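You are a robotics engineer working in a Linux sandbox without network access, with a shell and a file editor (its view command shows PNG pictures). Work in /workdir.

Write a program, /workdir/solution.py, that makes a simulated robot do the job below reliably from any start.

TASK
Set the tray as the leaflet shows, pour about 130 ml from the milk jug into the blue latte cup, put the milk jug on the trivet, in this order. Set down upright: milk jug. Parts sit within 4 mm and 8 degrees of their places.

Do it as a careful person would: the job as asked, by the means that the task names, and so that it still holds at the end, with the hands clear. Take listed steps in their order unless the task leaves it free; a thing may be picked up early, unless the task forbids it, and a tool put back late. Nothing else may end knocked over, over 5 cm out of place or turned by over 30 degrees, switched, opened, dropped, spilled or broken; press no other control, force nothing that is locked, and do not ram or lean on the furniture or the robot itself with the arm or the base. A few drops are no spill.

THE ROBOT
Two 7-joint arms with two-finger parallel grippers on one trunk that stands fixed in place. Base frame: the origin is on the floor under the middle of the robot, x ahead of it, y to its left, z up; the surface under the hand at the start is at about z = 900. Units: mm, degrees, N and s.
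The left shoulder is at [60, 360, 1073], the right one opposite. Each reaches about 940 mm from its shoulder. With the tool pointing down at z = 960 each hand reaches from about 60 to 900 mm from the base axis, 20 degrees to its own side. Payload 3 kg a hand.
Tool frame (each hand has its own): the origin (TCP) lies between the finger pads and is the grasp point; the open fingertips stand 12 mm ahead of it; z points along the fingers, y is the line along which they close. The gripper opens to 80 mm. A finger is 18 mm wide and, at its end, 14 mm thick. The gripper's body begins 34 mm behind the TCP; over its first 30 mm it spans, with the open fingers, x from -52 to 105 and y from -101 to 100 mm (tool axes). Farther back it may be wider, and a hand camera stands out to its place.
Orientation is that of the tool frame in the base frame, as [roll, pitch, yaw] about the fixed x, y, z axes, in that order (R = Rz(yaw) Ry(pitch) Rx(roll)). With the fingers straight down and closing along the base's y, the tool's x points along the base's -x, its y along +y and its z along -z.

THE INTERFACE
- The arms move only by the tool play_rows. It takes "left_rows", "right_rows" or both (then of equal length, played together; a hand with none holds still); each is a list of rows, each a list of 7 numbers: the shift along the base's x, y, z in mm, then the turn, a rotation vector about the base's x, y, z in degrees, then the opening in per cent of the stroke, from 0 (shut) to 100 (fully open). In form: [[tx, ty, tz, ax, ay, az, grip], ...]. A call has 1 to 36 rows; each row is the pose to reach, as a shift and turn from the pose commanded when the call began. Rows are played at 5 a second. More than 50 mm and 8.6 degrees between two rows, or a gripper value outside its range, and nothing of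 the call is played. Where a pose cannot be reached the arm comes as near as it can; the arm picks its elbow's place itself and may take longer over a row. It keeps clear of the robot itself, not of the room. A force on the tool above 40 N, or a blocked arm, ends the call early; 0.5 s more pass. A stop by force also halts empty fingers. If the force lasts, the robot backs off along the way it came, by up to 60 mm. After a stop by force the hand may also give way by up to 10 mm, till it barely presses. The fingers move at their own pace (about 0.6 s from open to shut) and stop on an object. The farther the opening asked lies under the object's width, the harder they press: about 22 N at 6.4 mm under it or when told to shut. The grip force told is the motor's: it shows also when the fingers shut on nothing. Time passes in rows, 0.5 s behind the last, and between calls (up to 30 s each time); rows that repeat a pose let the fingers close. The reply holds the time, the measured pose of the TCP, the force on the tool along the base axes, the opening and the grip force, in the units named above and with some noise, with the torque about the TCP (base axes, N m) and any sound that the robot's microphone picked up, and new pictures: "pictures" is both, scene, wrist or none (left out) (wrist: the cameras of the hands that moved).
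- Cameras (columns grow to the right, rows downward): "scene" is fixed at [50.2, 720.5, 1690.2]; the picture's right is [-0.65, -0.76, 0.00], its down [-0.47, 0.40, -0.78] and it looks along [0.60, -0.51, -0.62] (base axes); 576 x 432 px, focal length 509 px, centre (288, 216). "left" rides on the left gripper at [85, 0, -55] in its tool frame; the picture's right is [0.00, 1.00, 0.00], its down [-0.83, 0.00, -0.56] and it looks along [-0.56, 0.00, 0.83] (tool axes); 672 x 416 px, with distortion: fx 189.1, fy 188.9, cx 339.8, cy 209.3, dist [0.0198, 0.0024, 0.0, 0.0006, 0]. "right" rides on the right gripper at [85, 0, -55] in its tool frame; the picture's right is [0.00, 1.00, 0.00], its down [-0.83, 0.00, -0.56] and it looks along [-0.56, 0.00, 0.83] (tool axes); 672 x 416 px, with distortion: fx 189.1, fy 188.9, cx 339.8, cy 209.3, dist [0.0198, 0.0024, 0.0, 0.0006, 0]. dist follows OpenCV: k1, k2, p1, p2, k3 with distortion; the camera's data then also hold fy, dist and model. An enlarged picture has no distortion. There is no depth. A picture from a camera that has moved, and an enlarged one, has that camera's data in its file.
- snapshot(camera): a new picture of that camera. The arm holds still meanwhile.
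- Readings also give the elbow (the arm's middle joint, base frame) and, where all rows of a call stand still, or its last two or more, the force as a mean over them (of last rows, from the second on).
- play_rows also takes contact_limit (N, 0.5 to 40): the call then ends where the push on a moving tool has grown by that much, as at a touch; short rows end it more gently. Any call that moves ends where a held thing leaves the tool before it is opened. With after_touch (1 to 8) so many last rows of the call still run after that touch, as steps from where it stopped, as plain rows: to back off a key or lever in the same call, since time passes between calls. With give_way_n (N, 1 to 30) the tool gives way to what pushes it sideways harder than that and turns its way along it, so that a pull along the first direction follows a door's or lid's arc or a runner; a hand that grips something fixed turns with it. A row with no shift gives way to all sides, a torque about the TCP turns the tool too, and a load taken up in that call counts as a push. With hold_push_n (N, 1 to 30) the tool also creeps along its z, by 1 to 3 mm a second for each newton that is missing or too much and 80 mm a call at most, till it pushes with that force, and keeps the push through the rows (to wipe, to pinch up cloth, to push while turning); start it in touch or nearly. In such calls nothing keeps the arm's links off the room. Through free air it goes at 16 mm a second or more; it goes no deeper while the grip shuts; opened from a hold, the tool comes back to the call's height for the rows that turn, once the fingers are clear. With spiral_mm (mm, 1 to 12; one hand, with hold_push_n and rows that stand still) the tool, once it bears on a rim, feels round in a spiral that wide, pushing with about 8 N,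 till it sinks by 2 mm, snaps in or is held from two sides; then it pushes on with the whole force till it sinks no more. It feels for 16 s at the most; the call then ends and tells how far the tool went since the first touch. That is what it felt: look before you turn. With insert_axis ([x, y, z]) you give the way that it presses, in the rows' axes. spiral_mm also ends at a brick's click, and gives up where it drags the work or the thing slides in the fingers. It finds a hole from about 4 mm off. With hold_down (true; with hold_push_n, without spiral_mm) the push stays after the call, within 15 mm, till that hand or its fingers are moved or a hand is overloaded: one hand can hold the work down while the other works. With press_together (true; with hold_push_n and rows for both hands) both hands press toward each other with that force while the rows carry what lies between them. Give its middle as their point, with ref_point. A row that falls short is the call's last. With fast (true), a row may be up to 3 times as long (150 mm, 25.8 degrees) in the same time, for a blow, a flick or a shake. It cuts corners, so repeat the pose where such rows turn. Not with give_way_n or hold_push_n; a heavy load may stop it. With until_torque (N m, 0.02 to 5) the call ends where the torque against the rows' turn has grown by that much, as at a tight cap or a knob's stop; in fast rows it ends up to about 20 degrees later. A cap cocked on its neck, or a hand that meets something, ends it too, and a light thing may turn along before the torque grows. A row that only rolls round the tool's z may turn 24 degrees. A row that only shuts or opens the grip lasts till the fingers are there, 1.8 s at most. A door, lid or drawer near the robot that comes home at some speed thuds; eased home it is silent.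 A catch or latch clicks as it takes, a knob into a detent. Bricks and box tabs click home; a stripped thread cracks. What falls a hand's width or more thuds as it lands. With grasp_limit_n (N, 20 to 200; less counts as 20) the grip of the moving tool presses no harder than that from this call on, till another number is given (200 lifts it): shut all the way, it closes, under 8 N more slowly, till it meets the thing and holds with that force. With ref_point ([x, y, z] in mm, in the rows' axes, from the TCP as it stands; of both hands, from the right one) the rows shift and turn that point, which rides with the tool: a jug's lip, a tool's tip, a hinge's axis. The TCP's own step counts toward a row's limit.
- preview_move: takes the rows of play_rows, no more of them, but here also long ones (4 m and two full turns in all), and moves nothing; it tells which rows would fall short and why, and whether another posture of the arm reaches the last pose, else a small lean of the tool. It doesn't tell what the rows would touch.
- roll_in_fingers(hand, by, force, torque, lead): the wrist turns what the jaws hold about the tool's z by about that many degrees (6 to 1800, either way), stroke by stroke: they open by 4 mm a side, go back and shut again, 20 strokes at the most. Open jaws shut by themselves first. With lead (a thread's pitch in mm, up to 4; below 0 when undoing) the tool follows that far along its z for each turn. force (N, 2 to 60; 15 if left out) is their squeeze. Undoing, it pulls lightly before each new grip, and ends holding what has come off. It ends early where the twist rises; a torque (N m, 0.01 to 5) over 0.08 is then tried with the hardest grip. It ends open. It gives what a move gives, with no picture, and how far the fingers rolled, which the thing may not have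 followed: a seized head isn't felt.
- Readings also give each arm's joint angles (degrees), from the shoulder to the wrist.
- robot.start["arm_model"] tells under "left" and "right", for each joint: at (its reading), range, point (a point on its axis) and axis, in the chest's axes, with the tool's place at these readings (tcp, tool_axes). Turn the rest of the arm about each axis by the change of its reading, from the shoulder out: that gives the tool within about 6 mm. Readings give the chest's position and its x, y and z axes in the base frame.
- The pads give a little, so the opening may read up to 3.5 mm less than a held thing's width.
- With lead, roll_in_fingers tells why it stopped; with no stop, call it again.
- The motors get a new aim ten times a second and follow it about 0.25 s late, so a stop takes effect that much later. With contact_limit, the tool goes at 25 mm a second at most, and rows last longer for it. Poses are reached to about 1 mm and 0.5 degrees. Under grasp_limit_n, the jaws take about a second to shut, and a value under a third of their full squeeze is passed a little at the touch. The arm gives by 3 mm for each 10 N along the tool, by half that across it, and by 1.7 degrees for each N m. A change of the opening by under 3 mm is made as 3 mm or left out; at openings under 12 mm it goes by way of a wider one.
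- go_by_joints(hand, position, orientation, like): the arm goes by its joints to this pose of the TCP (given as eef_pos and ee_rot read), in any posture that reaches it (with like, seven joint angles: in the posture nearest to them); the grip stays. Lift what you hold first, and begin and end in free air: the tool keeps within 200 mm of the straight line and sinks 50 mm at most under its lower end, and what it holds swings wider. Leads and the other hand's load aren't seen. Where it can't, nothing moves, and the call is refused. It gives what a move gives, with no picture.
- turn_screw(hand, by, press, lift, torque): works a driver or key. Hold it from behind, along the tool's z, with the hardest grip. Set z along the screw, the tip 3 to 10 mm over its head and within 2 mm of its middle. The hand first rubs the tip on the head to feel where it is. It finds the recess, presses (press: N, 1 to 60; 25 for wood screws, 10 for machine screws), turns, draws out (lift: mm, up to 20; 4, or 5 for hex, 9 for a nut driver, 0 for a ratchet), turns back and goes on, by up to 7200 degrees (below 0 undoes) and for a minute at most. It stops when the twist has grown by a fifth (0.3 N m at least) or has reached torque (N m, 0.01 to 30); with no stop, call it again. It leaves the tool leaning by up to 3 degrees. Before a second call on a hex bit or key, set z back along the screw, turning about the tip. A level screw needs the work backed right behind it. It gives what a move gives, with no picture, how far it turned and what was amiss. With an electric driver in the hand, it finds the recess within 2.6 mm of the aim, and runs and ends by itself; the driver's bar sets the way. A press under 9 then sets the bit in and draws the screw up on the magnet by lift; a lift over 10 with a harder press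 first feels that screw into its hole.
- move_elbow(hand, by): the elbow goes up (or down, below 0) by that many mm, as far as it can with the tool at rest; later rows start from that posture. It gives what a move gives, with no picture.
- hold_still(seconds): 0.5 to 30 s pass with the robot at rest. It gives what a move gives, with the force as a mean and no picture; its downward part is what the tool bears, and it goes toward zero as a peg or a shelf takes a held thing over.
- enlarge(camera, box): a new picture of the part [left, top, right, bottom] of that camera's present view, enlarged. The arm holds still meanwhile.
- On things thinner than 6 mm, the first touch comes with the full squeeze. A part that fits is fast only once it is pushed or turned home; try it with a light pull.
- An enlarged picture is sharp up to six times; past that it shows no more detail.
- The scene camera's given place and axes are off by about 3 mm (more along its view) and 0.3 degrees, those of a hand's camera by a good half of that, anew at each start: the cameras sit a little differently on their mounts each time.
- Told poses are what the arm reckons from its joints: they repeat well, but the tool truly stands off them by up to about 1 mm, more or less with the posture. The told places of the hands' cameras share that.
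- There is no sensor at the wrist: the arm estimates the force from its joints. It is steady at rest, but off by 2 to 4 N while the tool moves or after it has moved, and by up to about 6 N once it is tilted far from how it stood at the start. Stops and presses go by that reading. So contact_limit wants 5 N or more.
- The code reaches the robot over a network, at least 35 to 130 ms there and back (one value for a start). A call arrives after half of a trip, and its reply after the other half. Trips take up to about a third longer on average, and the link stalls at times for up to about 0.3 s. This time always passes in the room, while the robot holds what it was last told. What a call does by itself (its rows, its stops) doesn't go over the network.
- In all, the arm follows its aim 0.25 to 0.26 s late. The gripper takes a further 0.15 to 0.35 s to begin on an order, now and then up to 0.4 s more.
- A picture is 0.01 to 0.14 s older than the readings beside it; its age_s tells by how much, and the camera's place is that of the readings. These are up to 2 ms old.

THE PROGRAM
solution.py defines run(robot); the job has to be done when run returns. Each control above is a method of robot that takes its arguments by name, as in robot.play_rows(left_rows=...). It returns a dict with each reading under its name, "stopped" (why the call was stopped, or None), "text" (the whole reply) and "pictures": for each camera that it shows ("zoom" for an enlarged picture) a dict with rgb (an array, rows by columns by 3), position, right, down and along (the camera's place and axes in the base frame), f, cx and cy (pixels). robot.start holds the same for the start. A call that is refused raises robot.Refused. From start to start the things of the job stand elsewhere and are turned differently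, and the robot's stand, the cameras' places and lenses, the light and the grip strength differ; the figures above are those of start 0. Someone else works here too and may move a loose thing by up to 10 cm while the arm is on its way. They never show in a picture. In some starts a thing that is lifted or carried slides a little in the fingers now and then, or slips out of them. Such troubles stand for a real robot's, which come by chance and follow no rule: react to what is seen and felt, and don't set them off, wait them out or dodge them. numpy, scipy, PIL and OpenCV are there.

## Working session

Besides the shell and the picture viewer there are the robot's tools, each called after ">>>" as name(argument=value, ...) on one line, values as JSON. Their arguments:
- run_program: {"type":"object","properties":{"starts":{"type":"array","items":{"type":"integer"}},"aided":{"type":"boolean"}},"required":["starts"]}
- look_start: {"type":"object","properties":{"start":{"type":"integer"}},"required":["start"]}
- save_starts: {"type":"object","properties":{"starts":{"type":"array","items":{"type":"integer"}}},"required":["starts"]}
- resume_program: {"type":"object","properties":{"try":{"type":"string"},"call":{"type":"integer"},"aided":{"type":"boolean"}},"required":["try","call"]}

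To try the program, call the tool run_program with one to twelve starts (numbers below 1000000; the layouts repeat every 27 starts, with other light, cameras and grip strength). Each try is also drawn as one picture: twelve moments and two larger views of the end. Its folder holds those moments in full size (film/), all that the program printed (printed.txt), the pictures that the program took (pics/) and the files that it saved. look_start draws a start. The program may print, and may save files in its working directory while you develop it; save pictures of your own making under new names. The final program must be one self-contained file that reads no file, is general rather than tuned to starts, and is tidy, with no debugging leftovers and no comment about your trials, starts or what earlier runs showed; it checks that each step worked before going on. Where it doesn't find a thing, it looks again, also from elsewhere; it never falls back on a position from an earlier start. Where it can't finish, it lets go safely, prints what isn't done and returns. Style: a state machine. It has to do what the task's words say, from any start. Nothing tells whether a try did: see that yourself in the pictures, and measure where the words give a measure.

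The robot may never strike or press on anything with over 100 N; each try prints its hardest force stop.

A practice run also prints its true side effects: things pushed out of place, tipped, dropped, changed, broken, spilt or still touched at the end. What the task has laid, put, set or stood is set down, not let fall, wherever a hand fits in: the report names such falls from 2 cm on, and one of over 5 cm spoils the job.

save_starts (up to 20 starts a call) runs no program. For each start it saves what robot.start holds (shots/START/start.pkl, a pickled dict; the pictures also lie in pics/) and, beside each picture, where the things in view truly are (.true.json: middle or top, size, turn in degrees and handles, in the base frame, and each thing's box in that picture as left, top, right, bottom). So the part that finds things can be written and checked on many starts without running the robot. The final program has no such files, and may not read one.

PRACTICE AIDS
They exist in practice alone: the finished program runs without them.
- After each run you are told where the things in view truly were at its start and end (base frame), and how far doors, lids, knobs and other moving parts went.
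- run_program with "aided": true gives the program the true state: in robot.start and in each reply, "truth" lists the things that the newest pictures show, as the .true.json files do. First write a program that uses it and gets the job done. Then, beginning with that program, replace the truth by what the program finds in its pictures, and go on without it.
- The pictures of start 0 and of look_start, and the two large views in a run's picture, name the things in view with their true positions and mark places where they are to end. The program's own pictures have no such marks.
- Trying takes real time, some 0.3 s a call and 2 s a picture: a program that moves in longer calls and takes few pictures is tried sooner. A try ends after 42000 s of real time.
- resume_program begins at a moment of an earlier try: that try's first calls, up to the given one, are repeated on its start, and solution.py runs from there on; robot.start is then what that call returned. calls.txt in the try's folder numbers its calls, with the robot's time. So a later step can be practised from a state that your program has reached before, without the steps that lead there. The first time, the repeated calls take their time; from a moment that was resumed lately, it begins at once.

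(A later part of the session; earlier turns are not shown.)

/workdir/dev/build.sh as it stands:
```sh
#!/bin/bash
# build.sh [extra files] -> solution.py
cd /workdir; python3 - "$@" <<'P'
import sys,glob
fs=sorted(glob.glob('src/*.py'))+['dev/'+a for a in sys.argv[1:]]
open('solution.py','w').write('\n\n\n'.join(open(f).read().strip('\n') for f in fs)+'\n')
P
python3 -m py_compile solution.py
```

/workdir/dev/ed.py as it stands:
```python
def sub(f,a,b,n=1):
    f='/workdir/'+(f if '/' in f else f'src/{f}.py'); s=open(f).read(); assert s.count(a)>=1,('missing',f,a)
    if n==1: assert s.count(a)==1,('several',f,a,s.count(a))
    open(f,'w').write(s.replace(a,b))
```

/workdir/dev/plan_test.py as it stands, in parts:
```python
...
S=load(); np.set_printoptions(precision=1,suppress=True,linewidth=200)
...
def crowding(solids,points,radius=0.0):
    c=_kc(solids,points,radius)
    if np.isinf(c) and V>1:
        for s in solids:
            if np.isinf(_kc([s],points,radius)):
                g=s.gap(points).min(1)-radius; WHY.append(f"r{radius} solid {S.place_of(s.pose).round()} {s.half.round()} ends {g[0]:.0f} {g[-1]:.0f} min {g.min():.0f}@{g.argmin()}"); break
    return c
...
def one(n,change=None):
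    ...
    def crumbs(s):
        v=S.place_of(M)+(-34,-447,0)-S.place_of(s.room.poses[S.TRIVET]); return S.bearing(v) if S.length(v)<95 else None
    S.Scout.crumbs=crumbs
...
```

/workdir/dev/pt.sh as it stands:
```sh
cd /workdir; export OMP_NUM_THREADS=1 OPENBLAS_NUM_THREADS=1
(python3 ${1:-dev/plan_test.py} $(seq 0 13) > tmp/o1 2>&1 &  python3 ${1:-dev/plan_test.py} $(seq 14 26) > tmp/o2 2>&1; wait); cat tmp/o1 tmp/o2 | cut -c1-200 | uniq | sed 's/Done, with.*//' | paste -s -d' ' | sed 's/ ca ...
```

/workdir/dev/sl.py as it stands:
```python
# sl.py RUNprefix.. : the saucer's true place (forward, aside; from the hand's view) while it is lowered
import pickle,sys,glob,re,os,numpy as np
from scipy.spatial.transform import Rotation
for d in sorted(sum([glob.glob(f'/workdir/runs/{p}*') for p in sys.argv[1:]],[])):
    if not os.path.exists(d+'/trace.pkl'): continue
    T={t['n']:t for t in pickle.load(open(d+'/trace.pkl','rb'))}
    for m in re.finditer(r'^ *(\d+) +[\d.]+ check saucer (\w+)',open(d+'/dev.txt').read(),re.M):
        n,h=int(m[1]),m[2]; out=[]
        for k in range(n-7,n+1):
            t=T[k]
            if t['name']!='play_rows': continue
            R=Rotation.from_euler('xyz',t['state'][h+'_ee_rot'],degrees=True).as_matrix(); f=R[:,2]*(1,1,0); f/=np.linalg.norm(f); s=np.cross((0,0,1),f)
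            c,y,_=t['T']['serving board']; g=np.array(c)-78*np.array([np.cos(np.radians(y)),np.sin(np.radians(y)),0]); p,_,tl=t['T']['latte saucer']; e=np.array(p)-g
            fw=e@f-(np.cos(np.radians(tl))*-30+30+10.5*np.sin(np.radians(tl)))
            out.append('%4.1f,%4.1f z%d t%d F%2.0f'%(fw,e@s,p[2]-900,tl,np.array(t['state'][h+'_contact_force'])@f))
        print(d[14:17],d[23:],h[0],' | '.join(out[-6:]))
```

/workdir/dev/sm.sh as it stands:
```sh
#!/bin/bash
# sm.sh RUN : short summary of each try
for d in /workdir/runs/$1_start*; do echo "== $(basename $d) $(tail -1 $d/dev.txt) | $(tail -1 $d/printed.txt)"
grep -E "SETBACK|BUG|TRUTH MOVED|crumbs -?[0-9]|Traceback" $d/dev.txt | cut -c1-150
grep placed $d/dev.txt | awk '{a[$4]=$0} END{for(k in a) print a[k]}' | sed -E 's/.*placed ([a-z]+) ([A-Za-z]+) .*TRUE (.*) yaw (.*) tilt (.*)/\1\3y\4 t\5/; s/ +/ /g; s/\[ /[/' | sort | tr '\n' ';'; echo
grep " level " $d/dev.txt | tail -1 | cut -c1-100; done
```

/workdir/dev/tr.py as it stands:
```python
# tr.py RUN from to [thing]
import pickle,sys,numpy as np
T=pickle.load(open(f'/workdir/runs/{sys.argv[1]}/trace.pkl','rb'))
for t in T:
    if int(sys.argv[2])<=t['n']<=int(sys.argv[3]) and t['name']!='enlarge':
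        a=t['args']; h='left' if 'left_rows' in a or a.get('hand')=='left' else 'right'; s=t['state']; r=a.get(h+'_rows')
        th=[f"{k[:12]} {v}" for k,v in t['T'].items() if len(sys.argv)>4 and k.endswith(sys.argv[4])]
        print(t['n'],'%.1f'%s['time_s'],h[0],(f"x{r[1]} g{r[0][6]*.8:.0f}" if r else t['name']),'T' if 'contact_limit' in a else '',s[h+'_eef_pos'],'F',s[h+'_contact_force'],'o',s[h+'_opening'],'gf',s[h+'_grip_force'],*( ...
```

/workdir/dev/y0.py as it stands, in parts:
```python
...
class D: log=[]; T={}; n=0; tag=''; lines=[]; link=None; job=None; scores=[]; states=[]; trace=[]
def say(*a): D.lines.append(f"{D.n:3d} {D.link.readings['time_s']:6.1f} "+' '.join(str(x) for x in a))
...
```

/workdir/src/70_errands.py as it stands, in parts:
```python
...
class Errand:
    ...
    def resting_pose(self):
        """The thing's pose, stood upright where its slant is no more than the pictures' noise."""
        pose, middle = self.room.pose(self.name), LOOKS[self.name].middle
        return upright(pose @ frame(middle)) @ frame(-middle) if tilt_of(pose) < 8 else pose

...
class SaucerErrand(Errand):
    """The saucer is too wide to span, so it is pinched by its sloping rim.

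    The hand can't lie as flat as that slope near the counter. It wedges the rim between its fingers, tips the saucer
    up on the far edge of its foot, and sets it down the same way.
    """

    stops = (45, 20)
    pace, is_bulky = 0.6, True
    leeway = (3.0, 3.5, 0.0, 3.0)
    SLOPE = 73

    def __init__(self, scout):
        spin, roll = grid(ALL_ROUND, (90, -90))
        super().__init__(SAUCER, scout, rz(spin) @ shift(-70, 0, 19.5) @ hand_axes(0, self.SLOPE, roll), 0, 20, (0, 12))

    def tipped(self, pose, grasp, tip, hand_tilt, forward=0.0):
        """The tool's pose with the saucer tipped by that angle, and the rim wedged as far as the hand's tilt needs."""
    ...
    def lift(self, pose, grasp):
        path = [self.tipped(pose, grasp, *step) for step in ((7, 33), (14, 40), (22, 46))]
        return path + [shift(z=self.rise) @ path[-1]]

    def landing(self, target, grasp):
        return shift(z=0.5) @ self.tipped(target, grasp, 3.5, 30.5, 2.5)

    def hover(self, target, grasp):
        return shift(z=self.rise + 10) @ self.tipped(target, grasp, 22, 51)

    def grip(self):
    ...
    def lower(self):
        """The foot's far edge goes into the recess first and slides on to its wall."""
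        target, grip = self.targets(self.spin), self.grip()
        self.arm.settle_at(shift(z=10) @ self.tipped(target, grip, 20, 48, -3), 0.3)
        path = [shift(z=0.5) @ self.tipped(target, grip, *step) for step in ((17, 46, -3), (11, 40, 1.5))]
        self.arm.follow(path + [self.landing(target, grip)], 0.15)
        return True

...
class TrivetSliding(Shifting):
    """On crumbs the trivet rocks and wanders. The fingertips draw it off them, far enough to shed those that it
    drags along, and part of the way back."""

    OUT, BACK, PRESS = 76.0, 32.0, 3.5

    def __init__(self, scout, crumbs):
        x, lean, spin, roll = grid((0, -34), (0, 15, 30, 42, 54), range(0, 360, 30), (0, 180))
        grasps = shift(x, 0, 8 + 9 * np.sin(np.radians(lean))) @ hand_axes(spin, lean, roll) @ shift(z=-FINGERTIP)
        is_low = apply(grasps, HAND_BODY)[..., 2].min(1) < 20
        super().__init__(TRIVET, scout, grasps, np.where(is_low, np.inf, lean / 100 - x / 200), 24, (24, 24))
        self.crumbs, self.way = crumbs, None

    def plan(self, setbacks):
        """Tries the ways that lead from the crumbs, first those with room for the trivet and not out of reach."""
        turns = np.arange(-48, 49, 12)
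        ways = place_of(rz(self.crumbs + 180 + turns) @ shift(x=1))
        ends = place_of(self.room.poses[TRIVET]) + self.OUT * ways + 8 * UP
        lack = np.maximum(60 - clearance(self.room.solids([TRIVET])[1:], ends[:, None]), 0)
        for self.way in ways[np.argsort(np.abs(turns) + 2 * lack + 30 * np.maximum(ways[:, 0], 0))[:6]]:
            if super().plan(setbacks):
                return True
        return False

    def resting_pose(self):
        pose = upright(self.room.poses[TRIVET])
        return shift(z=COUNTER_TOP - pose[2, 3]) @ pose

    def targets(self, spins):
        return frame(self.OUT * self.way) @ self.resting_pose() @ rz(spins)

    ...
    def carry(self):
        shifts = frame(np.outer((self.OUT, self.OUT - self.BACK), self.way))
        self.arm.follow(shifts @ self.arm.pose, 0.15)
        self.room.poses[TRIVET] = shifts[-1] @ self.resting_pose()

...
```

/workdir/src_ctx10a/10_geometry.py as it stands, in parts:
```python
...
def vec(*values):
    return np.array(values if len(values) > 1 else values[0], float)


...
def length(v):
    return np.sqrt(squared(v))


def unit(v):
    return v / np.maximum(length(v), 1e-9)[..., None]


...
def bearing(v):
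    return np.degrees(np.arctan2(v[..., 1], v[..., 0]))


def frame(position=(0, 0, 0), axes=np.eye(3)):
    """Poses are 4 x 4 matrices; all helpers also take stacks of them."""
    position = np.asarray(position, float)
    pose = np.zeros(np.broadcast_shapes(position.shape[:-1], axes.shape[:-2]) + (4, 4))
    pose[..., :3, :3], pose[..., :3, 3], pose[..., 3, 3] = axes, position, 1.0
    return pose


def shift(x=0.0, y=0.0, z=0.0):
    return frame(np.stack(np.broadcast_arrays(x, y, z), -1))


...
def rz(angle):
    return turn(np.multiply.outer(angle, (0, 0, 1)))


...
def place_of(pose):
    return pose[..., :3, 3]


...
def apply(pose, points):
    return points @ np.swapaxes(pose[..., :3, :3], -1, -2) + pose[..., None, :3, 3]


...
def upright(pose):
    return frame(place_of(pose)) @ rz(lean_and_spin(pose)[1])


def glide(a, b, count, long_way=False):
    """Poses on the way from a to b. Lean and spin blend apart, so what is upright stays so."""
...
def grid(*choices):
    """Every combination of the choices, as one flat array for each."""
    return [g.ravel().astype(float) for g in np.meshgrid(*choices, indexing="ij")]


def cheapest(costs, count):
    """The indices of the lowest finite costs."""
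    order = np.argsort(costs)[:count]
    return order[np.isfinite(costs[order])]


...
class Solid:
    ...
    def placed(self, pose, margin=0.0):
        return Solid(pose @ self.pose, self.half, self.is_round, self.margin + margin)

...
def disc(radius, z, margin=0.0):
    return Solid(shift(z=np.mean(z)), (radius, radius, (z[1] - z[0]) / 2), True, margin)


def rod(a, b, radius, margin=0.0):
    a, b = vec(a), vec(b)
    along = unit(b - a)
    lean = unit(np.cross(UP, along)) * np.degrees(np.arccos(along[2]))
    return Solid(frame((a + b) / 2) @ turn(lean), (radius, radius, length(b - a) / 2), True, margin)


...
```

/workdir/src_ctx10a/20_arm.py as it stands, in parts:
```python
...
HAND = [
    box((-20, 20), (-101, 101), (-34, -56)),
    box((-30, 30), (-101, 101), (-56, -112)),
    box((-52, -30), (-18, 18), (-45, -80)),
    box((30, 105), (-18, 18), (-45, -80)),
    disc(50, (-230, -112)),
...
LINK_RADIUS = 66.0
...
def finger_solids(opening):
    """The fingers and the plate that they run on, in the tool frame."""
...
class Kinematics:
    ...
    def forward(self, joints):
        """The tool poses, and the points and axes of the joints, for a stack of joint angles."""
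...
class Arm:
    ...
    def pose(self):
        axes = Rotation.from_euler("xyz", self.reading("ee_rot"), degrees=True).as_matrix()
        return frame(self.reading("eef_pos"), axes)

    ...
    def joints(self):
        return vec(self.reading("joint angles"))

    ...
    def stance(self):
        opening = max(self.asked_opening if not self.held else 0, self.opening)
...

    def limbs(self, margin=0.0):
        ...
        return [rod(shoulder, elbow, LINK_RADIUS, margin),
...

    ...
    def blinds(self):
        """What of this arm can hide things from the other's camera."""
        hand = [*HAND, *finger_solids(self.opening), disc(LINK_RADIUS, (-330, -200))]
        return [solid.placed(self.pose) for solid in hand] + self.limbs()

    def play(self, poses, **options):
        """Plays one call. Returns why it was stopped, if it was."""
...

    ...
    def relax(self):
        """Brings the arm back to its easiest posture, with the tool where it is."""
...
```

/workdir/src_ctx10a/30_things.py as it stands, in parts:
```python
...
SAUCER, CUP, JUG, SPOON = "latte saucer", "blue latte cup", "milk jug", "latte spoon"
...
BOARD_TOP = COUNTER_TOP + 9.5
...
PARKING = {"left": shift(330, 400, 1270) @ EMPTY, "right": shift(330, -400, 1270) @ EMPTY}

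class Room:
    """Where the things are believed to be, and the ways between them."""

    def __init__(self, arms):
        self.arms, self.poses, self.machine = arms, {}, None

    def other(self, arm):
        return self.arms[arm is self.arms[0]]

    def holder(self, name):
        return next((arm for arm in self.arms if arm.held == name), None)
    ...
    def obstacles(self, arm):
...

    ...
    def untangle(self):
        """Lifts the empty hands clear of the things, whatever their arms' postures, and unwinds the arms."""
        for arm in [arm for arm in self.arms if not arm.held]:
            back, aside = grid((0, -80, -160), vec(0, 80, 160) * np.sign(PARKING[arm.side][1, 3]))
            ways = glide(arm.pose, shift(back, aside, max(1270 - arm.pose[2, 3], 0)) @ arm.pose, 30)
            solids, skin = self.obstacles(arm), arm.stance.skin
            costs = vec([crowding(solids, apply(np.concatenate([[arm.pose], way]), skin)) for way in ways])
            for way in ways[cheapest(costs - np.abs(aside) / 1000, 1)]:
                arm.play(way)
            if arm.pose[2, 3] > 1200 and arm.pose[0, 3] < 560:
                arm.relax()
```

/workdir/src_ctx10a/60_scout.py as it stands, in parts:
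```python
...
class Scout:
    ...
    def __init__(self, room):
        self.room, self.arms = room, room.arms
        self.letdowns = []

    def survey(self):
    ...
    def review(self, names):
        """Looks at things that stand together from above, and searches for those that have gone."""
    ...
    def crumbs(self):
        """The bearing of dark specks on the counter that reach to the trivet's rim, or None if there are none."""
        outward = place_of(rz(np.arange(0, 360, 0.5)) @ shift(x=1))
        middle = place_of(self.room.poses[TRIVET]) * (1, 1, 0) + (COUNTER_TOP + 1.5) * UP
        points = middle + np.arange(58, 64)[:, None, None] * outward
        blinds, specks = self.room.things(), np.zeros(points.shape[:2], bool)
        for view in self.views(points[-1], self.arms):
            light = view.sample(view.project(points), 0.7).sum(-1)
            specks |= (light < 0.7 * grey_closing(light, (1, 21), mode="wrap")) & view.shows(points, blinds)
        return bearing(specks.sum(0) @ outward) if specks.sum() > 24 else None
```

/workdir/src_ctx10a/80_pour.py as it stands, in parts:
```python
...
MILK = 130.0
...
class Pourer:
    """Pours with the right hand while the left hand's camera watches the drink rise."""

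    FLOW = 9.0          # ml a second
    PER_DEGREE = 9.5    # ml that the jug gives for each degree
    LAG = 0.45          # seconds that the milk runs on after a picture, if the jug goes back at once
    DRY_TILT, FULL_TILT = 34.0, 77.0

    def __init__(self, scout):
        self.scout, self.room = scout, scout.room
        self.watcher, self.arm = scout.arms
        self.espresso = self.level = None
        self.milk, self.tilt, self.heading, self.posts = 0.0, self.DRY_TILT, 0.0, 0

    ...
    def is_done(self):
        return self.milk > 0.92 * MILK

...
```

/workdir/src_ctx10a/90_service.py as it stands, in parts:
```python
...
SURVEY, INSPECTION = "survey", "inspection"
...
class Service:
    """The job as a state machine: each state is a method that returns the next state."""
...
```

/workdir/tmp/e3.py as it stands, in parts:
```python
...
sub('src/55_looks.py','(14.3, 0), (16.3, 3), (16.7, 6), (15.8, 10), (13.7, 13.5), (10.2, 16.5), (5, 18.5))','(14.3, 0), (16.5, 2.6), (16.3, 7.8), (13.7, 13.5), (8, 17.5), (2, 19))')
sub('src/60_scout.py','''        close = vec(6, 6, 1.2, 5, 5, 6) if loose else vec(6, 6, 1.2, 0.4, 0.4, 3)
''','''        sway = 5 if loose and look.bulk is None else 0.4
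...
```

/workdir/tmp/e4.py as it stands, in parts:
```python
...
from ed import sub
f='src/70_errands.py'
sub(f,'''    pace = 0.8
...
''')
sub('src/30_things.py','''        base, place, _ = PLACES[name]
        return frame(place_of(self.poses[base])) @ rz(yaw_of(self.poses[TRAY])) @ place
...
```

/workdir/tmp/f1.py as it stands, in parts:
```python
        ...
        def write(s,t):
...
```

```bash
cd /workdir/dev; export OMP_NUM_THREADS=1 OPENBLAS_NUM_THREADS=1; python3 - <<'P'
from ed import sub
sub('20_arm','''        """What of this arm can hide things from the other's camera."""
        hand = [*HAND, *finger_solids(self.opening), disc(LINK_RADIUS, (-330, -200))]
        return [solid.placed(self.pose) for solid in hand] + self.limbs()
''','''        """What of this arm can hide things from the other's camera. The forearm meets the wrist from one side."""
        hand = [*HAND, *finger_solids(self.opening), disc(LINK_RADIUS, (-330, -200))]
        _, (points,), (axes,) = self.kinematics.forward(self.joints[None])
        wrist, ahead, aside = points[4], unit(points[4] - points[3]), axes[5] * (-1 if self.side == "left" else 1)
        offset_link = rod(wrist + 70 * aside + 50 * ahead, wrist + 35 * aside - 230 * ahead, 48)
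        return [solid.placed(self.pose) for solid in hand] + self.limbs() + [offset_link]
''')
sub('70_errands','''        path = [self.tipped(pose, grasp, *step) for step in ((7, 33), (14, 40), (22, 46))]
        return path + [shift(z=self.rise) @ path[-1]]
''','''        path = [self.tipped(pose, grasp, *step) for step in ((7, 33), (14, 40), (22, 46))]
        return path + [self.hover(pose, grasp)]
''')
sub('70_errands','''        return shift(z=0.5) @ self.tipped(target, grasp, 3.5, 30.5, 2.5)

    def hover(self, target, grasp):
        return shift(z=self.rise + 10) @ self.tipped(target, grasp, 22, 51)
''','''        return shift(z=0.5) @ self.tipped(target, grasp, 2, 28, 4.5)

    def hover(self, target, grasp):
        """High enough for the far rim to clear the tray, should the saucer sag."""
        return shift(z=self.rise) @ self.tipped(target, grasp, 22, 51)
''')
sub('70_errands','''    pace, is_bulky = 0.6, True
    leeway = (3.0, 3.5, 0.0, 3.0)''','''    rise, pace, is_bulky = 36, 0.6, True
    leeway = (3.0, 3.5, 0.0, 3.0)''')
sub('70_errands','((17, 46, -3), (11, 40, 1.5))','((17, 46, -3), (11, 40, 3))')
sub('30_things','''        for arm in [arm for arm in self.arms if not arm.held]:
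            back, aside = grid((0, -80, -160), vec(0, 80, 160) * np.sign(PARKING[arm.side][1, 3]))
            ways = glide(arm.pose, shift(back, aside, max(1270 - arm.pose[2, 3], 0)) @ arm.pose, 30)
            solids, skin = self.obstacles(arm), arm.stance.skin
            costs = vec([crowding(solids, apply(np.concatenate([[arm.pose], way]), skin)) for way in ways])
            for way in ways[cheapest(costs - np.abs(aside) / 1000, 1)]:
                arm.play(way)
            if arm.pose[2, 3] > 1200 and arm.pose[0, 3] < 560:
                arm.relax()
''','''        for arm in [arm for arm in self.arms if not arm.held]:
            for _ in range(2):
                if not is_aloft(arm.pose):
                    self.draw_out(arm)
            if is_aloft(arm.pose):
                arm.relax()

    def draw_out(self, arm):
        back, aside = grid((0, -80, -160), vec(0, 80, 160) * np.sign(PARKING[arm.side][1, 3]))
        ways = glide(arm.pose, shift(back, aside, max(1270 - arm.pose[2, 3], 0)) @ arm.pose, 30)
        solids, skin = self.obstacles(arm), arm.stance.skin
        costs = vec([crowding(solids, apply(np.concatenate([[arm.pose], way]), skin)) for way in ways])
        for way in ways[cheapest(costs + (back - np.abs(aside)) / 1000, 1)]:
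            arm.play(way)
''')
sub('30_things','''

class Room:''','''

def is_aloft(pose):
    """Whether a hand has room there for its arm to change its posture."""
    return pose[2, 3] > 1200 and pose[0, 3] < 560


class Room:''')
sub('80_pour','return self.milk > 0.92 * MILK','return self.milk > 0.95 * MILK')
sub('80_pour','LAG = 0.45 ','LAG = 0.4  ')
sub('60_scout','''        self.letdowns = []
''','''        self.letdowns, self.specks = [], np.zeros((0, 3))
''')
sub('60_scout','''        """The bearing of dark specks on the counter that reach to the trivet's rim, or None if there are none."""''',
'''        """The middle of the dark specks at the trivet's rim, or of those that it has come to cover, or None."""''')
sub('60_scout','''        return bearing(specks.sum(0) @ outward) if specks.sum() > 24 else None
''','''        if specks.sum() > 24:
            self.specks = points[specks]
        close = self.specks[length(self.specks - middle) < 66]
        return close.mean(0) if len(close) else None
''')
sub('70_errands','''    OUT, BACK, PRESS = 76.0, 32.0, 3.5
''','''    LEAST, CLEAR, BACK, PRESS = 44.0, 92.0, 32.0, 3.5
''')
sub('70_errands','''        self.crumbs, self.way = crumbs, None
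''','''        self.away, self.way = place_of(self.resting_pose()) - crumbs, None
        self.out = max(self.LEAST, self.CLEAR - length(self.away)) + self.BACK
''')
sub('70_errands','rz(self.crumbs + 180 + turns)','rz(bearing(self.away) + turns)')
sub('70_errands','+ self.OUT * ways','+ self.out * ways')
sub('70_errands','frame(self.OUT * self.way)','frame(self.out * self.way)')
sub('70_errands','(self.OUT, self.OUT - self.BACK)','(self.out, self.out - self.BACK)')
s=open('plan_test.py').read()
s=s.replace("return S.bearing(v) if S.length(v)<95 else None","return S.place_of(s.room.poses[S.TRIVET])+S.unit(v)*57 if S.length(v)<95 else None")
open('plan_test.py','w').write(s)
s=open('sm.sh').read().replace('crumbs -?[0-9]','crumbs \\\\['); open('sm.sh','w').write(s)
P
cat > y4.py <<'P'
# saucer only: to the tray and back, several times
def choose_step(s):
    s.errand=None
    if SURVEY not in s.done: s.step=SURVEY; return s.survey
    if not hasattr(s,'home'): s.home,s.trips,s.back=upright(s.room.poses[SAUCER]),0,False; s.home[2,3]=BOARD_TOP
    if s.trips>=9 or s.given_up: return s.finish
    s.step=SAUCER; s.errand=SaucerErrand(s.scout); s.setbacks[SAUCER]=min(s.setbacks[SAUCER],3)
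    s.errand.dislike=0.5*np.random.default_rng(s.trips).random(len(s.errand.grasps))*(s.trips>0)
    return s.plan
Service.choose_step=choose_step
_goal=Room.goal
Room.goal=lambda s,n: D.job.home if n==SAUCER and getattr(D.job,'back',False) else _goal(s,n)
def check(s):
    if not s.back: say('check saucer',s.errand.arm.side); s.errand.check()
    else: s.scout.review([SAUCER])
    s.trips+=1; s.back=not s.back
    return s.choose_step
Service.check=check
P
cd ..; bash dev/build.sh; python3 dev/plan_test.py 3 7 | uniq; bash dev/build.sh y0.py y4.py
```

```text
3 Done, with 129 ml of milk.
    r26 r27 r3 r30 l0 l0 r26 r0 r0 r88 hd -5.0 strain 0.2 calls 171 relax 9 t 303 cpu 19
7 Done, with 129 ml of milk.
    r26 r0 r6 r0 r0 r0 r26 r0 r0 r88 hd -20.0 strain 0.3 calls 170 relax 7 t 301 cpu 18
```

>>> run_program(starts=[34,30,32], aided=true)

```text
start 34: the program ran to its end; ended at 601 s after 347 calls; force stops 0; side effects: none; picture: runs/031_start34/film.png
truly, at the start (base frame, mm): serving board middle [593.0, 65.0, 908.0], turned -89.0 degrees; latte saucer middle [668.0, -223.0, 920.0], turned -90.0 degrees; blue latte cup middle [776.0, 134.0, 932.0], turned 110.0 degrees; biscuit dish middle [512.0, -449.0, 921.0], turned 175.0 degrees; sugar dish middle [540.0, -151.0, 919.0], turned -105.0 degrees; almond biscuit middle [500.0, -334.0, 915.0], turned 14.0 degrees; sugar lump middle [622.0, -409.0, 918.0], turned 149.0 degrees; latte spoon middle [548.0, -255.0, 923.0], turned -90.0 degrees; milk jug middle [765.0, -13.0, 955.0], turned -118.0 degrees; trivet middle [847.0, -198.0, 904.0], turned 39.0 degrees; power button middle [902.0, 174.0, 1192.0], slid to -0.0 (shut 0.0, open 2.0); grind button middle [896.0, 174.0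, 1168.0], slid to -0.0 (shut 0.0, open 2.0); dose dial middle [893.0, 131.0, 1176.0], turned to 60.0 degrees (shut 0.0, open 60.0); crockery board middle [630.0, -295.0, 909.0], turned -90.0 degrees; program button middle [899.0, 86.0, 1180.0], slid to -0.0 (shut 0.0, open 2.0)
truly, at the end (base frame, mm): serving board middle [597.0, 64.0, 908.0], turned -90.0 degrees; latte saucer middle [596.0, 143.0, 921.0], turned -131.0 degrees; blue latte cup middle [776.0, 134.0, 932.0], turned 110.0 degrees; biscuit dish middle [512.0, -449.0, 921.0], turned 175.0 degrees; sugar dish middle [540.0, -151.0, 919.0], turned -105.0 degrees; almond biscuit middle [500.0, -334.0, 915.0], turned 13.0 degrees; sugar lump middle [622.0, -409.0, 918.0], turned 149.0 degrees; latte spoon middle [548.0, -255.0, 923.0], turned -90.0 degrees; milk jug middle [765.0, -13.0, 955.0], turned -118.0 degrees; trivet middle [847.0, -198.0, 904.0], turned 39.0 degrees; power button middle [902.0, 174.0, 1192.0], slid to -0.0 (shut 0.0, open 2.0); grind button middle [896.0, 174.0, 1168.0], slid to -0.0 (shut 0.0, open 2.0); dose dial middle [893.0, 131.0, 1176.0], turned to 60.0 degrees (shut 0.0, open 60.0); crockery board middle [630.0, -295.0, 909.0], turned -90.0 degrees; program button middle [899.0, 86.0, 1180.0], slid to -0.0 (shut 0.0, open 2.0)
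truly, parts that move: power button slides from 0 (shut) to 2 (open) mm: -0 at the start, -0 to -0 on the way, -0 at the end; grind button slides from 0 (shut) to 2 (open) mm: -0 at the start, -0 to -0 on the way, -0 at the end; dose dial turns from 0 (shut) to 60 (open) degrees: 60 at the start, 60 to 60 on the way, 60 at the end; program button slides from 0 (shut) to 2 (open) mm: -0 at the start, -0 to -0 on the way, -0 at the end; two-cup button slides from 0 (shut) to 2 (open) mm: -0 at the start, -0 to -0 on the way, -0 at the end; one-cup button slides from 0 (shut) to 2 (open) mm: -0 at the start, -0 to -0 on the way, -0 at the end; steam wand turns from 0 (shut) to 45 (open) degrees: -0 at the start, -0 to -0 on the way, -0 at the end; steam dial turns from 0 (shut) to 60 (open) degrees: 0 at the start, 0 to 0 on the way, 0 at the end
Not done: the latte saucer is not in its place; the biscuit dish is not in its place; the almond biscuit is not in its place; the sugar dish is not in its place; the sugar lump is not in its place; the latte spoon is not in its place; the blue latte cup is not in its place; the milk jug is not in its place; the milk is not poured

start 30: the program ran to its end; ended at 627 s after 340 calls; force stops 0; side effects: serving board on the floor; picture: runs/031_start30/film.png
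truly, at the start (base frame, mm): serving board middle [485.0, 225.0, 908.0], turned -92.0 degrees; latte saucer middle [560.0, -66.0, 920.0], turned -90.0 degrees; blue latte cup middle [666.0, 290.0, 932.0], turned 104.0 degrees; biscuit dish middle [596.0, -301.0, 918.0], turned -113.0 degrees; sugar dish middle [652.0, -205.0, 915.0], turned -84.0 degrees; almond biscuit middle [466.0, -304.0, 915.0], turned -118.0 degrees; sugar lump middle [461.0, -206.0, 918.0], turned 119.0 degrees; latte spoon middle [440.0, -97.0, 923.0], turned -90.0 degrees; milk jug middle [666.0, 127.0, 955.0], turned -113.0 degrees; trivet middle [747.0, -74.0, 904.0], turned -46.0 degrees; crockery board middle [522.0, -138.0, 909.0], turned -90.0 degrees; dose dial middle [793.0, 281.0, 1176.0], turned to 60.0 degrees (shut 0.0, open 60.0); program button middle [799.0, 236.0, 1180.0], slid to -0.0 (shut 0.0, open 2.0); power button middle [802.0, 324.0, 1192.0], slid to -0.0 (shut 0.0, open 2.0); one-cup button middle [799.0, 205.0, 1180.0], slid to -0.0 (shut 0.0, open 2.0); grind button middle [796.0, 324.0, 1168.0], slid to -0.0 (shut 0.0, open 2.0)
truly, at the end (base frame, mm): serving board middle [246.0, 459.0, 8.0], turned -43.0 degrees; latte saucer middle [564.0, -65.0, 920.0], turned -141.0 degrees; blue latte cup middle [666.0, 290.0, 932.0], turned 104.0 degrees; biscuit dish middle [596.0, -301.0, 918.0], turned -113.0 degrees; sugar dish middle [653.0, -205.0, 915.0], turned -84.0 degrees; almond biscuit middle [466.0, -304.0, 915.0], turned -119.0 degrees; sugar lump middle [461.0, -205.0, 918.0], turned 119.0 degrees; latte spoon middle [441.0, -97.0, 923.0], turned -90.0 degrees; milk jug middle [666.0, 127.0, 955.0], turned -113.0 degrees; trivet middle [747.0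, -74.0, 904.0], turned -46.0 degrees; crockery board middle [523.0, -137.0, 909.0], turned -90.0 degrees; dose dial middle [793.0, 281.0, 1176.0], turned to 60.0 degrees (shut 0.0, open 60.0); program button middle [799.0, 236.0, 1180.0], slid to -0.0 (shut 0.0, open 2.0); power button middle [802.0, 324.0, 1192.0], slid to -0.0 (shut 0.0, open 2.0); one-cup button middle [799.0, 205.0, 1180.0], slid to -0.0 (shut 0.0, open 2.0); grind button middle [796.0, 324.0, 1168.0], slid to -0.0 (shut 0.0, open 2.0)
truly, parts that move: dose dial turns from 0 (shut) to 60 (open) degrees: 60 at the start, 60 to 60 on the way, 60 at the end; program button slides from 0 (shut) to 2 (open) mm: -0 at the start, -0 to -0 on the way, -0 at the end; power button slides from 0 (shut) to 2 (open) mm: -0 at the start, -0 to -0 on the way, -0 at the end; one-cup button slides from 0 (shut) to 2 (open) mm: -0 at the start, -0 to -0 on the way, -0 at the end; grind button slides from 0 (shut) to 2 (open) mm: -0 at the start, -0 to -0 on the way, -0 at the end; two-cup button slides from 0 (shut) to 2 (open) mm: -0 at the start, -0 to -0 on the way, -0 at the end; steam wand turns from 0 (shut) to 45 (open) degrees: -0 at the start, -0 to -0 on the way, -0 at the end; steam dial turns from 0 (shut) to 60 (open) degrees: 0 at the start, 0 to 0 on the way, 0 at the end
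latte saucer: the left arm was stopped: stopped in row 6 (left hand): the held thing left the tool; the commanded pose is now the measured one
latte saucer: the serving board is not where it was
latte saucer: can't find the serving board
latte saucer: can't find the serving board
latte saucer: can't find the serving board
latte saucer: can't find the serving board
latte saucer: can't find the serving board
latte saucer: can't find the serving board
Not done: the latte saucer is not in its place; the biscuit dish is not in its place; the almond biscuit is not in its place; the sugar dish is not in its place; the sugar lump is not in its place; the latte spoon is not in its place; the blue latte cup is not in its place; the milk jug is not in its place; the milk is not poured

start 32: the program ran to its end; ended at 656 s after 376 calls; force stops 0; side effects: none; picture: runs/031_start32/film.png
truly, at the start (base frame, mm): serving board middle [600.0, 262.0, 908.0], turned -90.0 degrees; latte saucer middle [696.0, -21.0, 920.0], turned 124.0 degrees; blue latte cup middle [776.0, 334.0, 932.0], turned 110.0 degrees; biscuit dish middle [740.0, -196.0, 921.0], turned 175.0 degrees; sugar dish middle [584.0, -263.0, 915.0], turned 31.0 degrees; almond biscuit middle [645.0, -186.0, 920.0], turned 52.0 degrees; sugar lump middle [522.0, 8.0, 918.0], turned 94.0 degrees; latte spoon middle [556.0, -58.0, 923.0], turned -90.0 degrees; milk jug middle [765.0, 186.0, 955.0], turned -118.0 degrees; trivet middle [908.0, 8.0, 904.0], turned -73.0 degrees; dose dial middle [893.0, 331.0, 1176.0], turned to 60.0 degrees (shut 0.0, open 60.0); grind button middle [896.0, 374.0, 1168.0], slid to -0.0 (shut 0.0, open 2.0); power button middle [902.0, 374.0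, 1192.0], slid to -0.0 (shut 0.0, open 2.0); program button middle [899.0, 286.0, 1180.0], slid to -0.0 (shut 0.0, open 2.0); one-cup button middle [899.0, 255.0, 1180.0], slid to -0.0 (shut 0.0, open 2.0); two-cup button middle [899.0, 224.0, 1180.0], slid to -0.0 (shut 0.0, open 2.0)
truly, at the end (base frame, mm): serving board middle [604.0, 268.0, 908.0], turned -91.0 degrees; latte saucer middle [606.0, 346.0, 921.0], turned 157.0 degrees; blue latte cup middle [776.0, 334.0, 932.0], turned 110.0 degrees; biscuit dish middle [740.0, -197.0, 921.0], turned 175.0 degrees; sugar dish middle [584.0, -263.0, 915.0], turned 31.0 degrees; almond biscuit middle [645.0, -186.0, 920.0], turned 52.0 degrees; sugar lump middle [522.0, 8.0, 918.0], turned 94.0 degrees; latte spoon middle [557.0, -58.0, 923.0], turned -90.0 degrees; milk jug middle [765.0, 186.0, 955.0], turned -118.0 degrees; trivet middle [908.0, 8.0, 904.0], turned -73.0 degrees; dose dial middle [893.0, 331.0, 1176.0], turned to 60.0 degrees (shut 0.0, open 60.0); grind button middle [896.0, 374.0, 1168.0], slid to -0.0 (shut 0.0, open 2.0); power button middle [902.0, 374.0, 1192.0], slid to -0.0 (shut 0.0, open 2.0); program button middle [899.0, 286.0, 1180.0], slid to -0.0 (shut 0.0, open 2.0); one-cup button middle [899.0, 255.0, 1180.0], slid to -0.0 (shut 0.0, open 2.0); two-cup button middle [899.0, 224.0, 1180.0], slid to -0.0 (shut 0.0, open 2.0)
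truly, parts that move: dose dial turns from 0 (shut) to 60 (open) degrees: 60 at the start, 60 to 60 on the way, 60 at the end; grind button slides from 0 (shut) to 2 (open) mm: -0 at the start, -0 to -0 on the way, -0 at the end; power button slides from 0 (shut) to 2 (open) mm: -0 at the start, -0 to -0 on the way, -0 at the end; program button slides from 0 (shut) to 2 (open) mm: -0 at the start, -0 to -0 on the way, -0 at the end; one-cup button slides from 0 (shut) to 2 (open) mm: -0 at the start, -0 to -0 on the way, -0 at the end; two-cup button slides from 0 (shut) to 2 (open) mm: -0 at the start, -0 to -0 on the way, -0 at the end; steam wand turns from 0 (shut) to 45 (open) degrees: -0 at the start, -0 to -0 on the way, -0 at the end; steam dial turns from 0 (shut) to 60 (open) degrees: 0 at the start, 0 to 0 on the way, 0 at the end
latte saucer: the latte saucer is not in the fingers
Not done: the latte saucer is not in its place; the biscuit dish is not in its place; the almond biscuit is not in its place; the sugar dish is not in its place; the sugar lump is not in its place; the latte spoon is not in its place; the blue latte cup is not in its place; the milk jug is not in its place; the milk is not poured
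```

```bash
cd /workdir; python3 dev/sl.py 031 | cut -c1-128; python3 dev/sa.py 031; grep -E "TRUTH MOVED tray|SETBACK" runs/031_start3[02]/dev.txt | cut -c1-170 | head -12
```

```text
031 30 l -6.6, 0.7 z36 t24 F-0 |  1.6, 0.2 z23 t3 F-4 |  1.2, 0.4 z21 t0 F-1 |  1.2, 0.4 z21 t0 F-1 |  1.2, 0.4 z21 t0 F-1 |  1.
031 32 l -5.9,-0.2 z36 t24 F-0 |  0.9,-0.3 z24 t5 F-4 | -2.0,-0.8 z23 t4 F-0 | -1.5,-0.8 z22 t2 F-1 | -1.1,-0.8 z21 t0 F-1 | -1.
031 32 r -7.9, 0.1 z37 t24 F-1 |  1.2,-0.2 z24 t4 F-1 | -1.4, 0.1 z23 t2 F 0 | -1.0, 0.1 z21 t0 F 0 | -1.0, 0.1 z21 t0 F 0 | -1.
031 32 r -6.6, 1.0 z36 t24 F-1 |  1.2, 0.4 z24 t5 F-5 |  1.8, 0.4 z23 t2 F-1 |  1.2, 0.7 z21 t0 F-1 |  1.2, 0.7 z21 t0 F-1 |  1.
031 32 l -9.5,-0.1 z36 t25 F-1 | -0.3,-1.3 z24 t4 F-1 |  0.3,-1.3 z22 t1 F-1 |  0.5,-1.3 z21 t0 F-0 |  0.5,-1.3 z21 t0 F-0 |  0.
031 32 r -2.5,-0.7 z35 t23 F 0 |  1.2,-0.3 z23 t2 F-3 |  0.6,-0.1 z21 t0 F-0 |  0.6,-0.1 z21 t0 F-0 |  0.6,-0.1 z21 t0 F-0 |  0.
031 34 r -6.0, 1.4 z36 t24 F-0 |  0.7, 0.9 z24 t5 F-3 | -2.7, 0.7 z24 t4 F 0 | -3.4,-0.2 z24 t5 F 0 | -3.4,-0.2 z24 t5 F 0 | -3.
031 34 r -6.5, 0.5 z36 t24 F-1 |  0.4, 0.0 z24 t4 F-5 | -1.8, 0.2 z23 t4 F-1 | -1.2, 0.2 z22 t1 F-1 | -1.5,-0.7 z21 t0 F-1 | -1.
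031 34 r -6.5, 0.1 z36 t24 F-0 |  0.5, 1.3 z23 t3 F-3 | -0.3, 1.1 z22 t2 F-1 |  0.1, 1.1 z21 t0 F-1 |  0.1, 1.1 z21 t0 F-1 |  0.
031 34 r -6.4, 0.9 z36 t24 F-2 | -0.1,-0.4 z24 t5 F-2 | -2.4,-0.5 z24 t5 F-2 |  0.0, 0.0 z21 t0 F-1 |  0.0, 0.0 z21 t0 F-2 |  0.
031 34 r -6.9, 0.0 z36 t24 F-3 |  1.2, 0.2 z24 t5 F-2 |  0.9, 0.6 z23 t2 F-3 |  1.3, 0.6 z21 t0 F-2 |  1.3, 0.6 z21 t0 F-3 |  1.
031 30 63 l gf35 x5:d70,s-45,o6.0 x21:d75,s-0,o0.4 x23:d109,s-2,o0.0!LEFT
031 30 88 l gf34 x5:d70,s-47,o5.6 x21:d75,s-1,o0.4 x18:d75,s-1,o0.4 x3:d75,s-1,o0.4
031 30 122 r gf35 x5:d70,s-46,o5.6 x21:d76,s-1,o0.4 x16:d76,s-1,o0.4 x3:d75,s-1,o0.4
031 30 152 r gf36 x5:d73,s-45,o4.4 x21:d80,s13,o0.8 x18:d78,s3,o0.8 x18:d78,s3,o0.8
031 32 61 l gf36 x5:d70,s-45,o8.3 x21:d75,s0,o1.0 x20:d75,s0,o1.0 x3:d75,s-1,o1.0
031 32 95 l gf36 x5:d70,s-46,o5.9 x21:d75,s-1,o0.4 x23:d75,s-1,o0.4 x3:d75,s0,o0.3
031 32 127 r gf36 x5:d69,s-45,o7.2 x21:d73,s-1,o0.5 x19:d74,s-1,o0.5 x3:d73,s-1,o0.5
031 32 159 r gf36 x5:d70,s-46,o7.9 x21:d75,s0,o1.0 x18:d75,s-0,o1.0 x18:d75,s0,o1.0
031 32 190 l gf36 x5:d71,s-46,o7.3 x21:d81,s15,o1.0
031 32 215 r gf36 x5:d69,s-45,o8.1 x21:d74,s-1,o1.0 x25:d75,s0,o0.9 x3:d75,s-1,o0.9
031 32 247 l gf36 x5:d70,s-46,o7.8 x21:d75,s0,o1.0 x19:d75,s0,o1.0 x3:d75,s1,o1.0
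031 32 278 l gf36 x5:d71,s-46,o7.7 x21:d75,s0,o1.0 x23:d76,s1,o1.0 x1:d75,s1,o1.0
031 32 316 l gf36 x5:d70,s-46,o8.1 x21:d75,s1,o1.0 x23:d75,s1,o1.0 x3:d76,s0,o1.0
031 32 347 r gf36 x5:d72,s-47,o4.2 x21:d77,s1,o0.4 x23:d77,s2,o0.4 x3:d77,s-2,o0.4
031 34 59 r gf36 x5:d71,s-46,o7.8 x21:d75,s0,o1.0 x21:d76,s1,o1.0 x3:d75,s-1,o1.0
031 34 97 r gf37 x5:d72,s-45,o5.8 x21:d76,s-0,o0.7 x18:d77,s-0,o0.7 x3:d77,s0,o0.7
031 34 127 r gf38 x5:d69,s-45,o8.3 x21:d75,s0,o1.0 x20:d75,s0,o1.0 x3:d75,s-1,o1.0
031 34 160 r gf37 x5:d70,s-46,o6.5 x21:d75,s-1,o0.7 x22:d76,s-0,o0.7 x3:d76,s-0,o0.7
031 34 190 r gf37 x5:d69,s-45,o8.5 x21:d74,s-1,o0.9 x20:d74,s-1,o0.9 x3:d74,s-1,o0.9
031 34 224 l gf37 x5:d71,s-46,o6.1 x22:d75,s-2,o0.3 x18:d75,s-2,o0.3 x3:d76,s-1,o0.3
031 34 254 r gf37 x5:d70,s-45,o8.3 x21:d75,s-0,o1.0 x23:d75,s0,o1.0 x3:d75,s-1,o1.0
031 34 287 r gf37 x5:d70,s-45,o6.1 x21:d75,s-1,o0.7 x22:d75,s-1,o0.7 x3:d76,s-0,o0.7
031 34 318 r gf37 x5:d70,s-45,o8.2 x21:d75,s-1,o1.0 x23:d75,s-1,o1.0 x3:d75,s-1,o1.0
runs/031_start30/dev.txt: 69   95.5 SETBACK the left arm was stopped: stopped in row 6 (left hand): the held thing left the tool; the commanded pose is now the measured o
runs/031_start30/dev.txt:126  187.4   TRUTH MOVED tray [485.0, 225.0, 908.0] [487.0, 227.0, 908.0] yaw -92.0 -92.0 tilt 0
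runs/031_start30/dev.txt:159  240.1   TRUTH MOVED tray [487.0, 227.0, 908.0] [235.0, 466.0, 108.0] yaw -92.0 -42.0 tilt 33
runs/031_start30/dev.txt:160  241.9   TRUTH MOVED tray [235.0, 466.0, 108.0] [246.0, 459.0, 8.0] yaw -42.0 -43.0 tilt 0
runs/031_start30/dev.txt:162  241.9 SETBACK the serving board is not where it was 
runs/031_start30/dev.txt:190  297.6 SETBACK can't find the serving board 
runs/031_start30/dev.txt:219  362.0 SETBACK can't find the serving board 
runs/031_start30/dev.txt:246  420.3 SETBACK can't find the serving board 
runs/031_start30/dev.txt:273  479.7 SETBACK can't find the serving board 
runs/031_start30/dev.txt:298  538.9 SETBACK can't find the serving board 
runs/031_start30/dev.txt:327  596.8 SETBACK can't find the serving board 
runs/031_start32/dev.txt:164  273.0   TRUTH MOVED tray [600.0, 262.0, 908.0] [602.0, 264.0, 908.0] yaw -90.0 -90.0 tilt 0
```

```bash
cd /workdir; awk '$1>=146 && $1<=163' runs/031_start30/dev.txt | cut -c1-170; python3 dev/tr.py 031_start30 152 160 saucer | cut -c1-200; awk '$1>=188 && $1<=200' runs/031_start32/dev.txt | cut -c1-170
```

```text
148  221.3   #77 track saucer r True 0.78/0.50/0.79/0.51 moved 2.4 err [0.3 0.5 1.3] tilt 0.7/0 
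150  223.3   #78 track saucer r True 0.74/0.42/0.75/0.42 moved 1.1 err [-0.2 -0.4  1.3] tilt 0.6/0 
152  224.9   #79 track saucer r True 0.70/0.37/0.71/0.38 moved 0.3 err [-0.3 -0.3  1.6] tilt 0.4/0 
152  224.9 take saucer right o 20.0 q [ 15   8   3 128  38  43 -14]
158  235.3   #80 track saucer r True 0.43/0.08/0.41/0.08 moved 3.9 err [-1.1  4.2 17.8] tilt 28.2/35 held o=0.8
158  235.3 carry saucer right o 0.8 q [  8   7   5 127  63  58 -33]
159  240.1   TRUTH MOVED tray [487.0, 227.0, 908.0] [235.0, 466.0, 108.0] yaw -92.0 -42.0 tilt 33
159  240.1 set_down saucer right o 0.8 q [ 33  37  17  87  52  47 -10]
160  241.9   TRUTH MOVED tray [235.0, 466.0, 108.0] [246.0, 459.0, 8.0] yaw -42.0 -43.0 tilt 0
162  241.9   #82 track tray lr False 0.08/-0.11/0.11/-0.08 moved 0.0 err [ 241.5 -230.   900. ] tilt 0.5/0 yaw -48.9 
162  241.9 SETBACK the serving board is not where it was 
162  241.9 recover saucer right o 0.8 q [ 32  37  18  87  52  48 -11]
153 226.3 r x1 g20  [570.2, -143.6, 955.1] F [0.7, -0.2, 1.3] o 20.0 gf 0.0 latte saucer ([564.0, -66.0, 920.0], -149.0, 0) 
154 227.0 r x1 g20  [569.4, -142.4, 955.2] F [-2.8, 1.1, 0.6] o 20.0 gf 0.1 latte saucer ([564.0, -66.0, 920.0], -149.0, 0) 
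155 228.4 r x2 g20 T [568.4, -134.5, 937.9] F [-0.9, 0.4, 1.2] o 20.0 gf 0.1 latte saucer ([564.0, -66.0, 920.0], -149.0, 0) 
156 230.5 r x5 g0  [569.2, -134.6, 939.3] F [-2.0, 0.8, 5.1] o 4.4 gf 35.6 latte saucer ([563.0, -64.0, 921.0], -147.0, 1) 
157 235.3 r x21 g0  [566.8, -121.6, 1001.2] F [-1.8, -0.3, -1.4] o 0.8 gf 35.4 latte saucer ([558.0, -64.0, 947.0], -149.0, 35) 
159 240.1 r x18 g0  [517.0, 254.3, 998.5] F [-1.9, -0.6, 0.1] o 0.8 gf 35.3 latte saucer ([487.0, 312.0, 955.0], -127.0, 25) 
160 241.9 l x5 g24  [435.2, 502.6, 1277.1] F [-1.3, -0.8, -0.8] o 23.6 gf 0.1 latte saucer ([487.0, 311.0, 955.0], -127.0, 25) 
190  324.8   #90 track saucer l True 0.67/0.35/0.66/0.34 moved 0.4 err [-0.2  0.7  1.1] tilt 0.4/0 
190  324.8 take saucer left o 20.0 q [  22   47   31   73  -50   75 -157]
196  335.1   #91 track saucer l False 0.11/-0.02/0.33/0.06 moved 0.0 err [ 3.1  3.6 19.5] tilt 22.8/37 held o=1.0
196  335.1 SETBACK the latte saucer is not in the fingers 
196  335.1 recover saucer left o 1.0 q [  33   46   22   70  -65   86 -153]
197  335.1   #92 track saucer l False 0.13/-0.02/0.38/0.07 moved 0.0 err [ 3.1  2.6 19.5] tilt 22.8/37 held o=1.0
200  340.3 search saucer left o 24.1 q [  33   46   22   70  -65   86 -153]
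```

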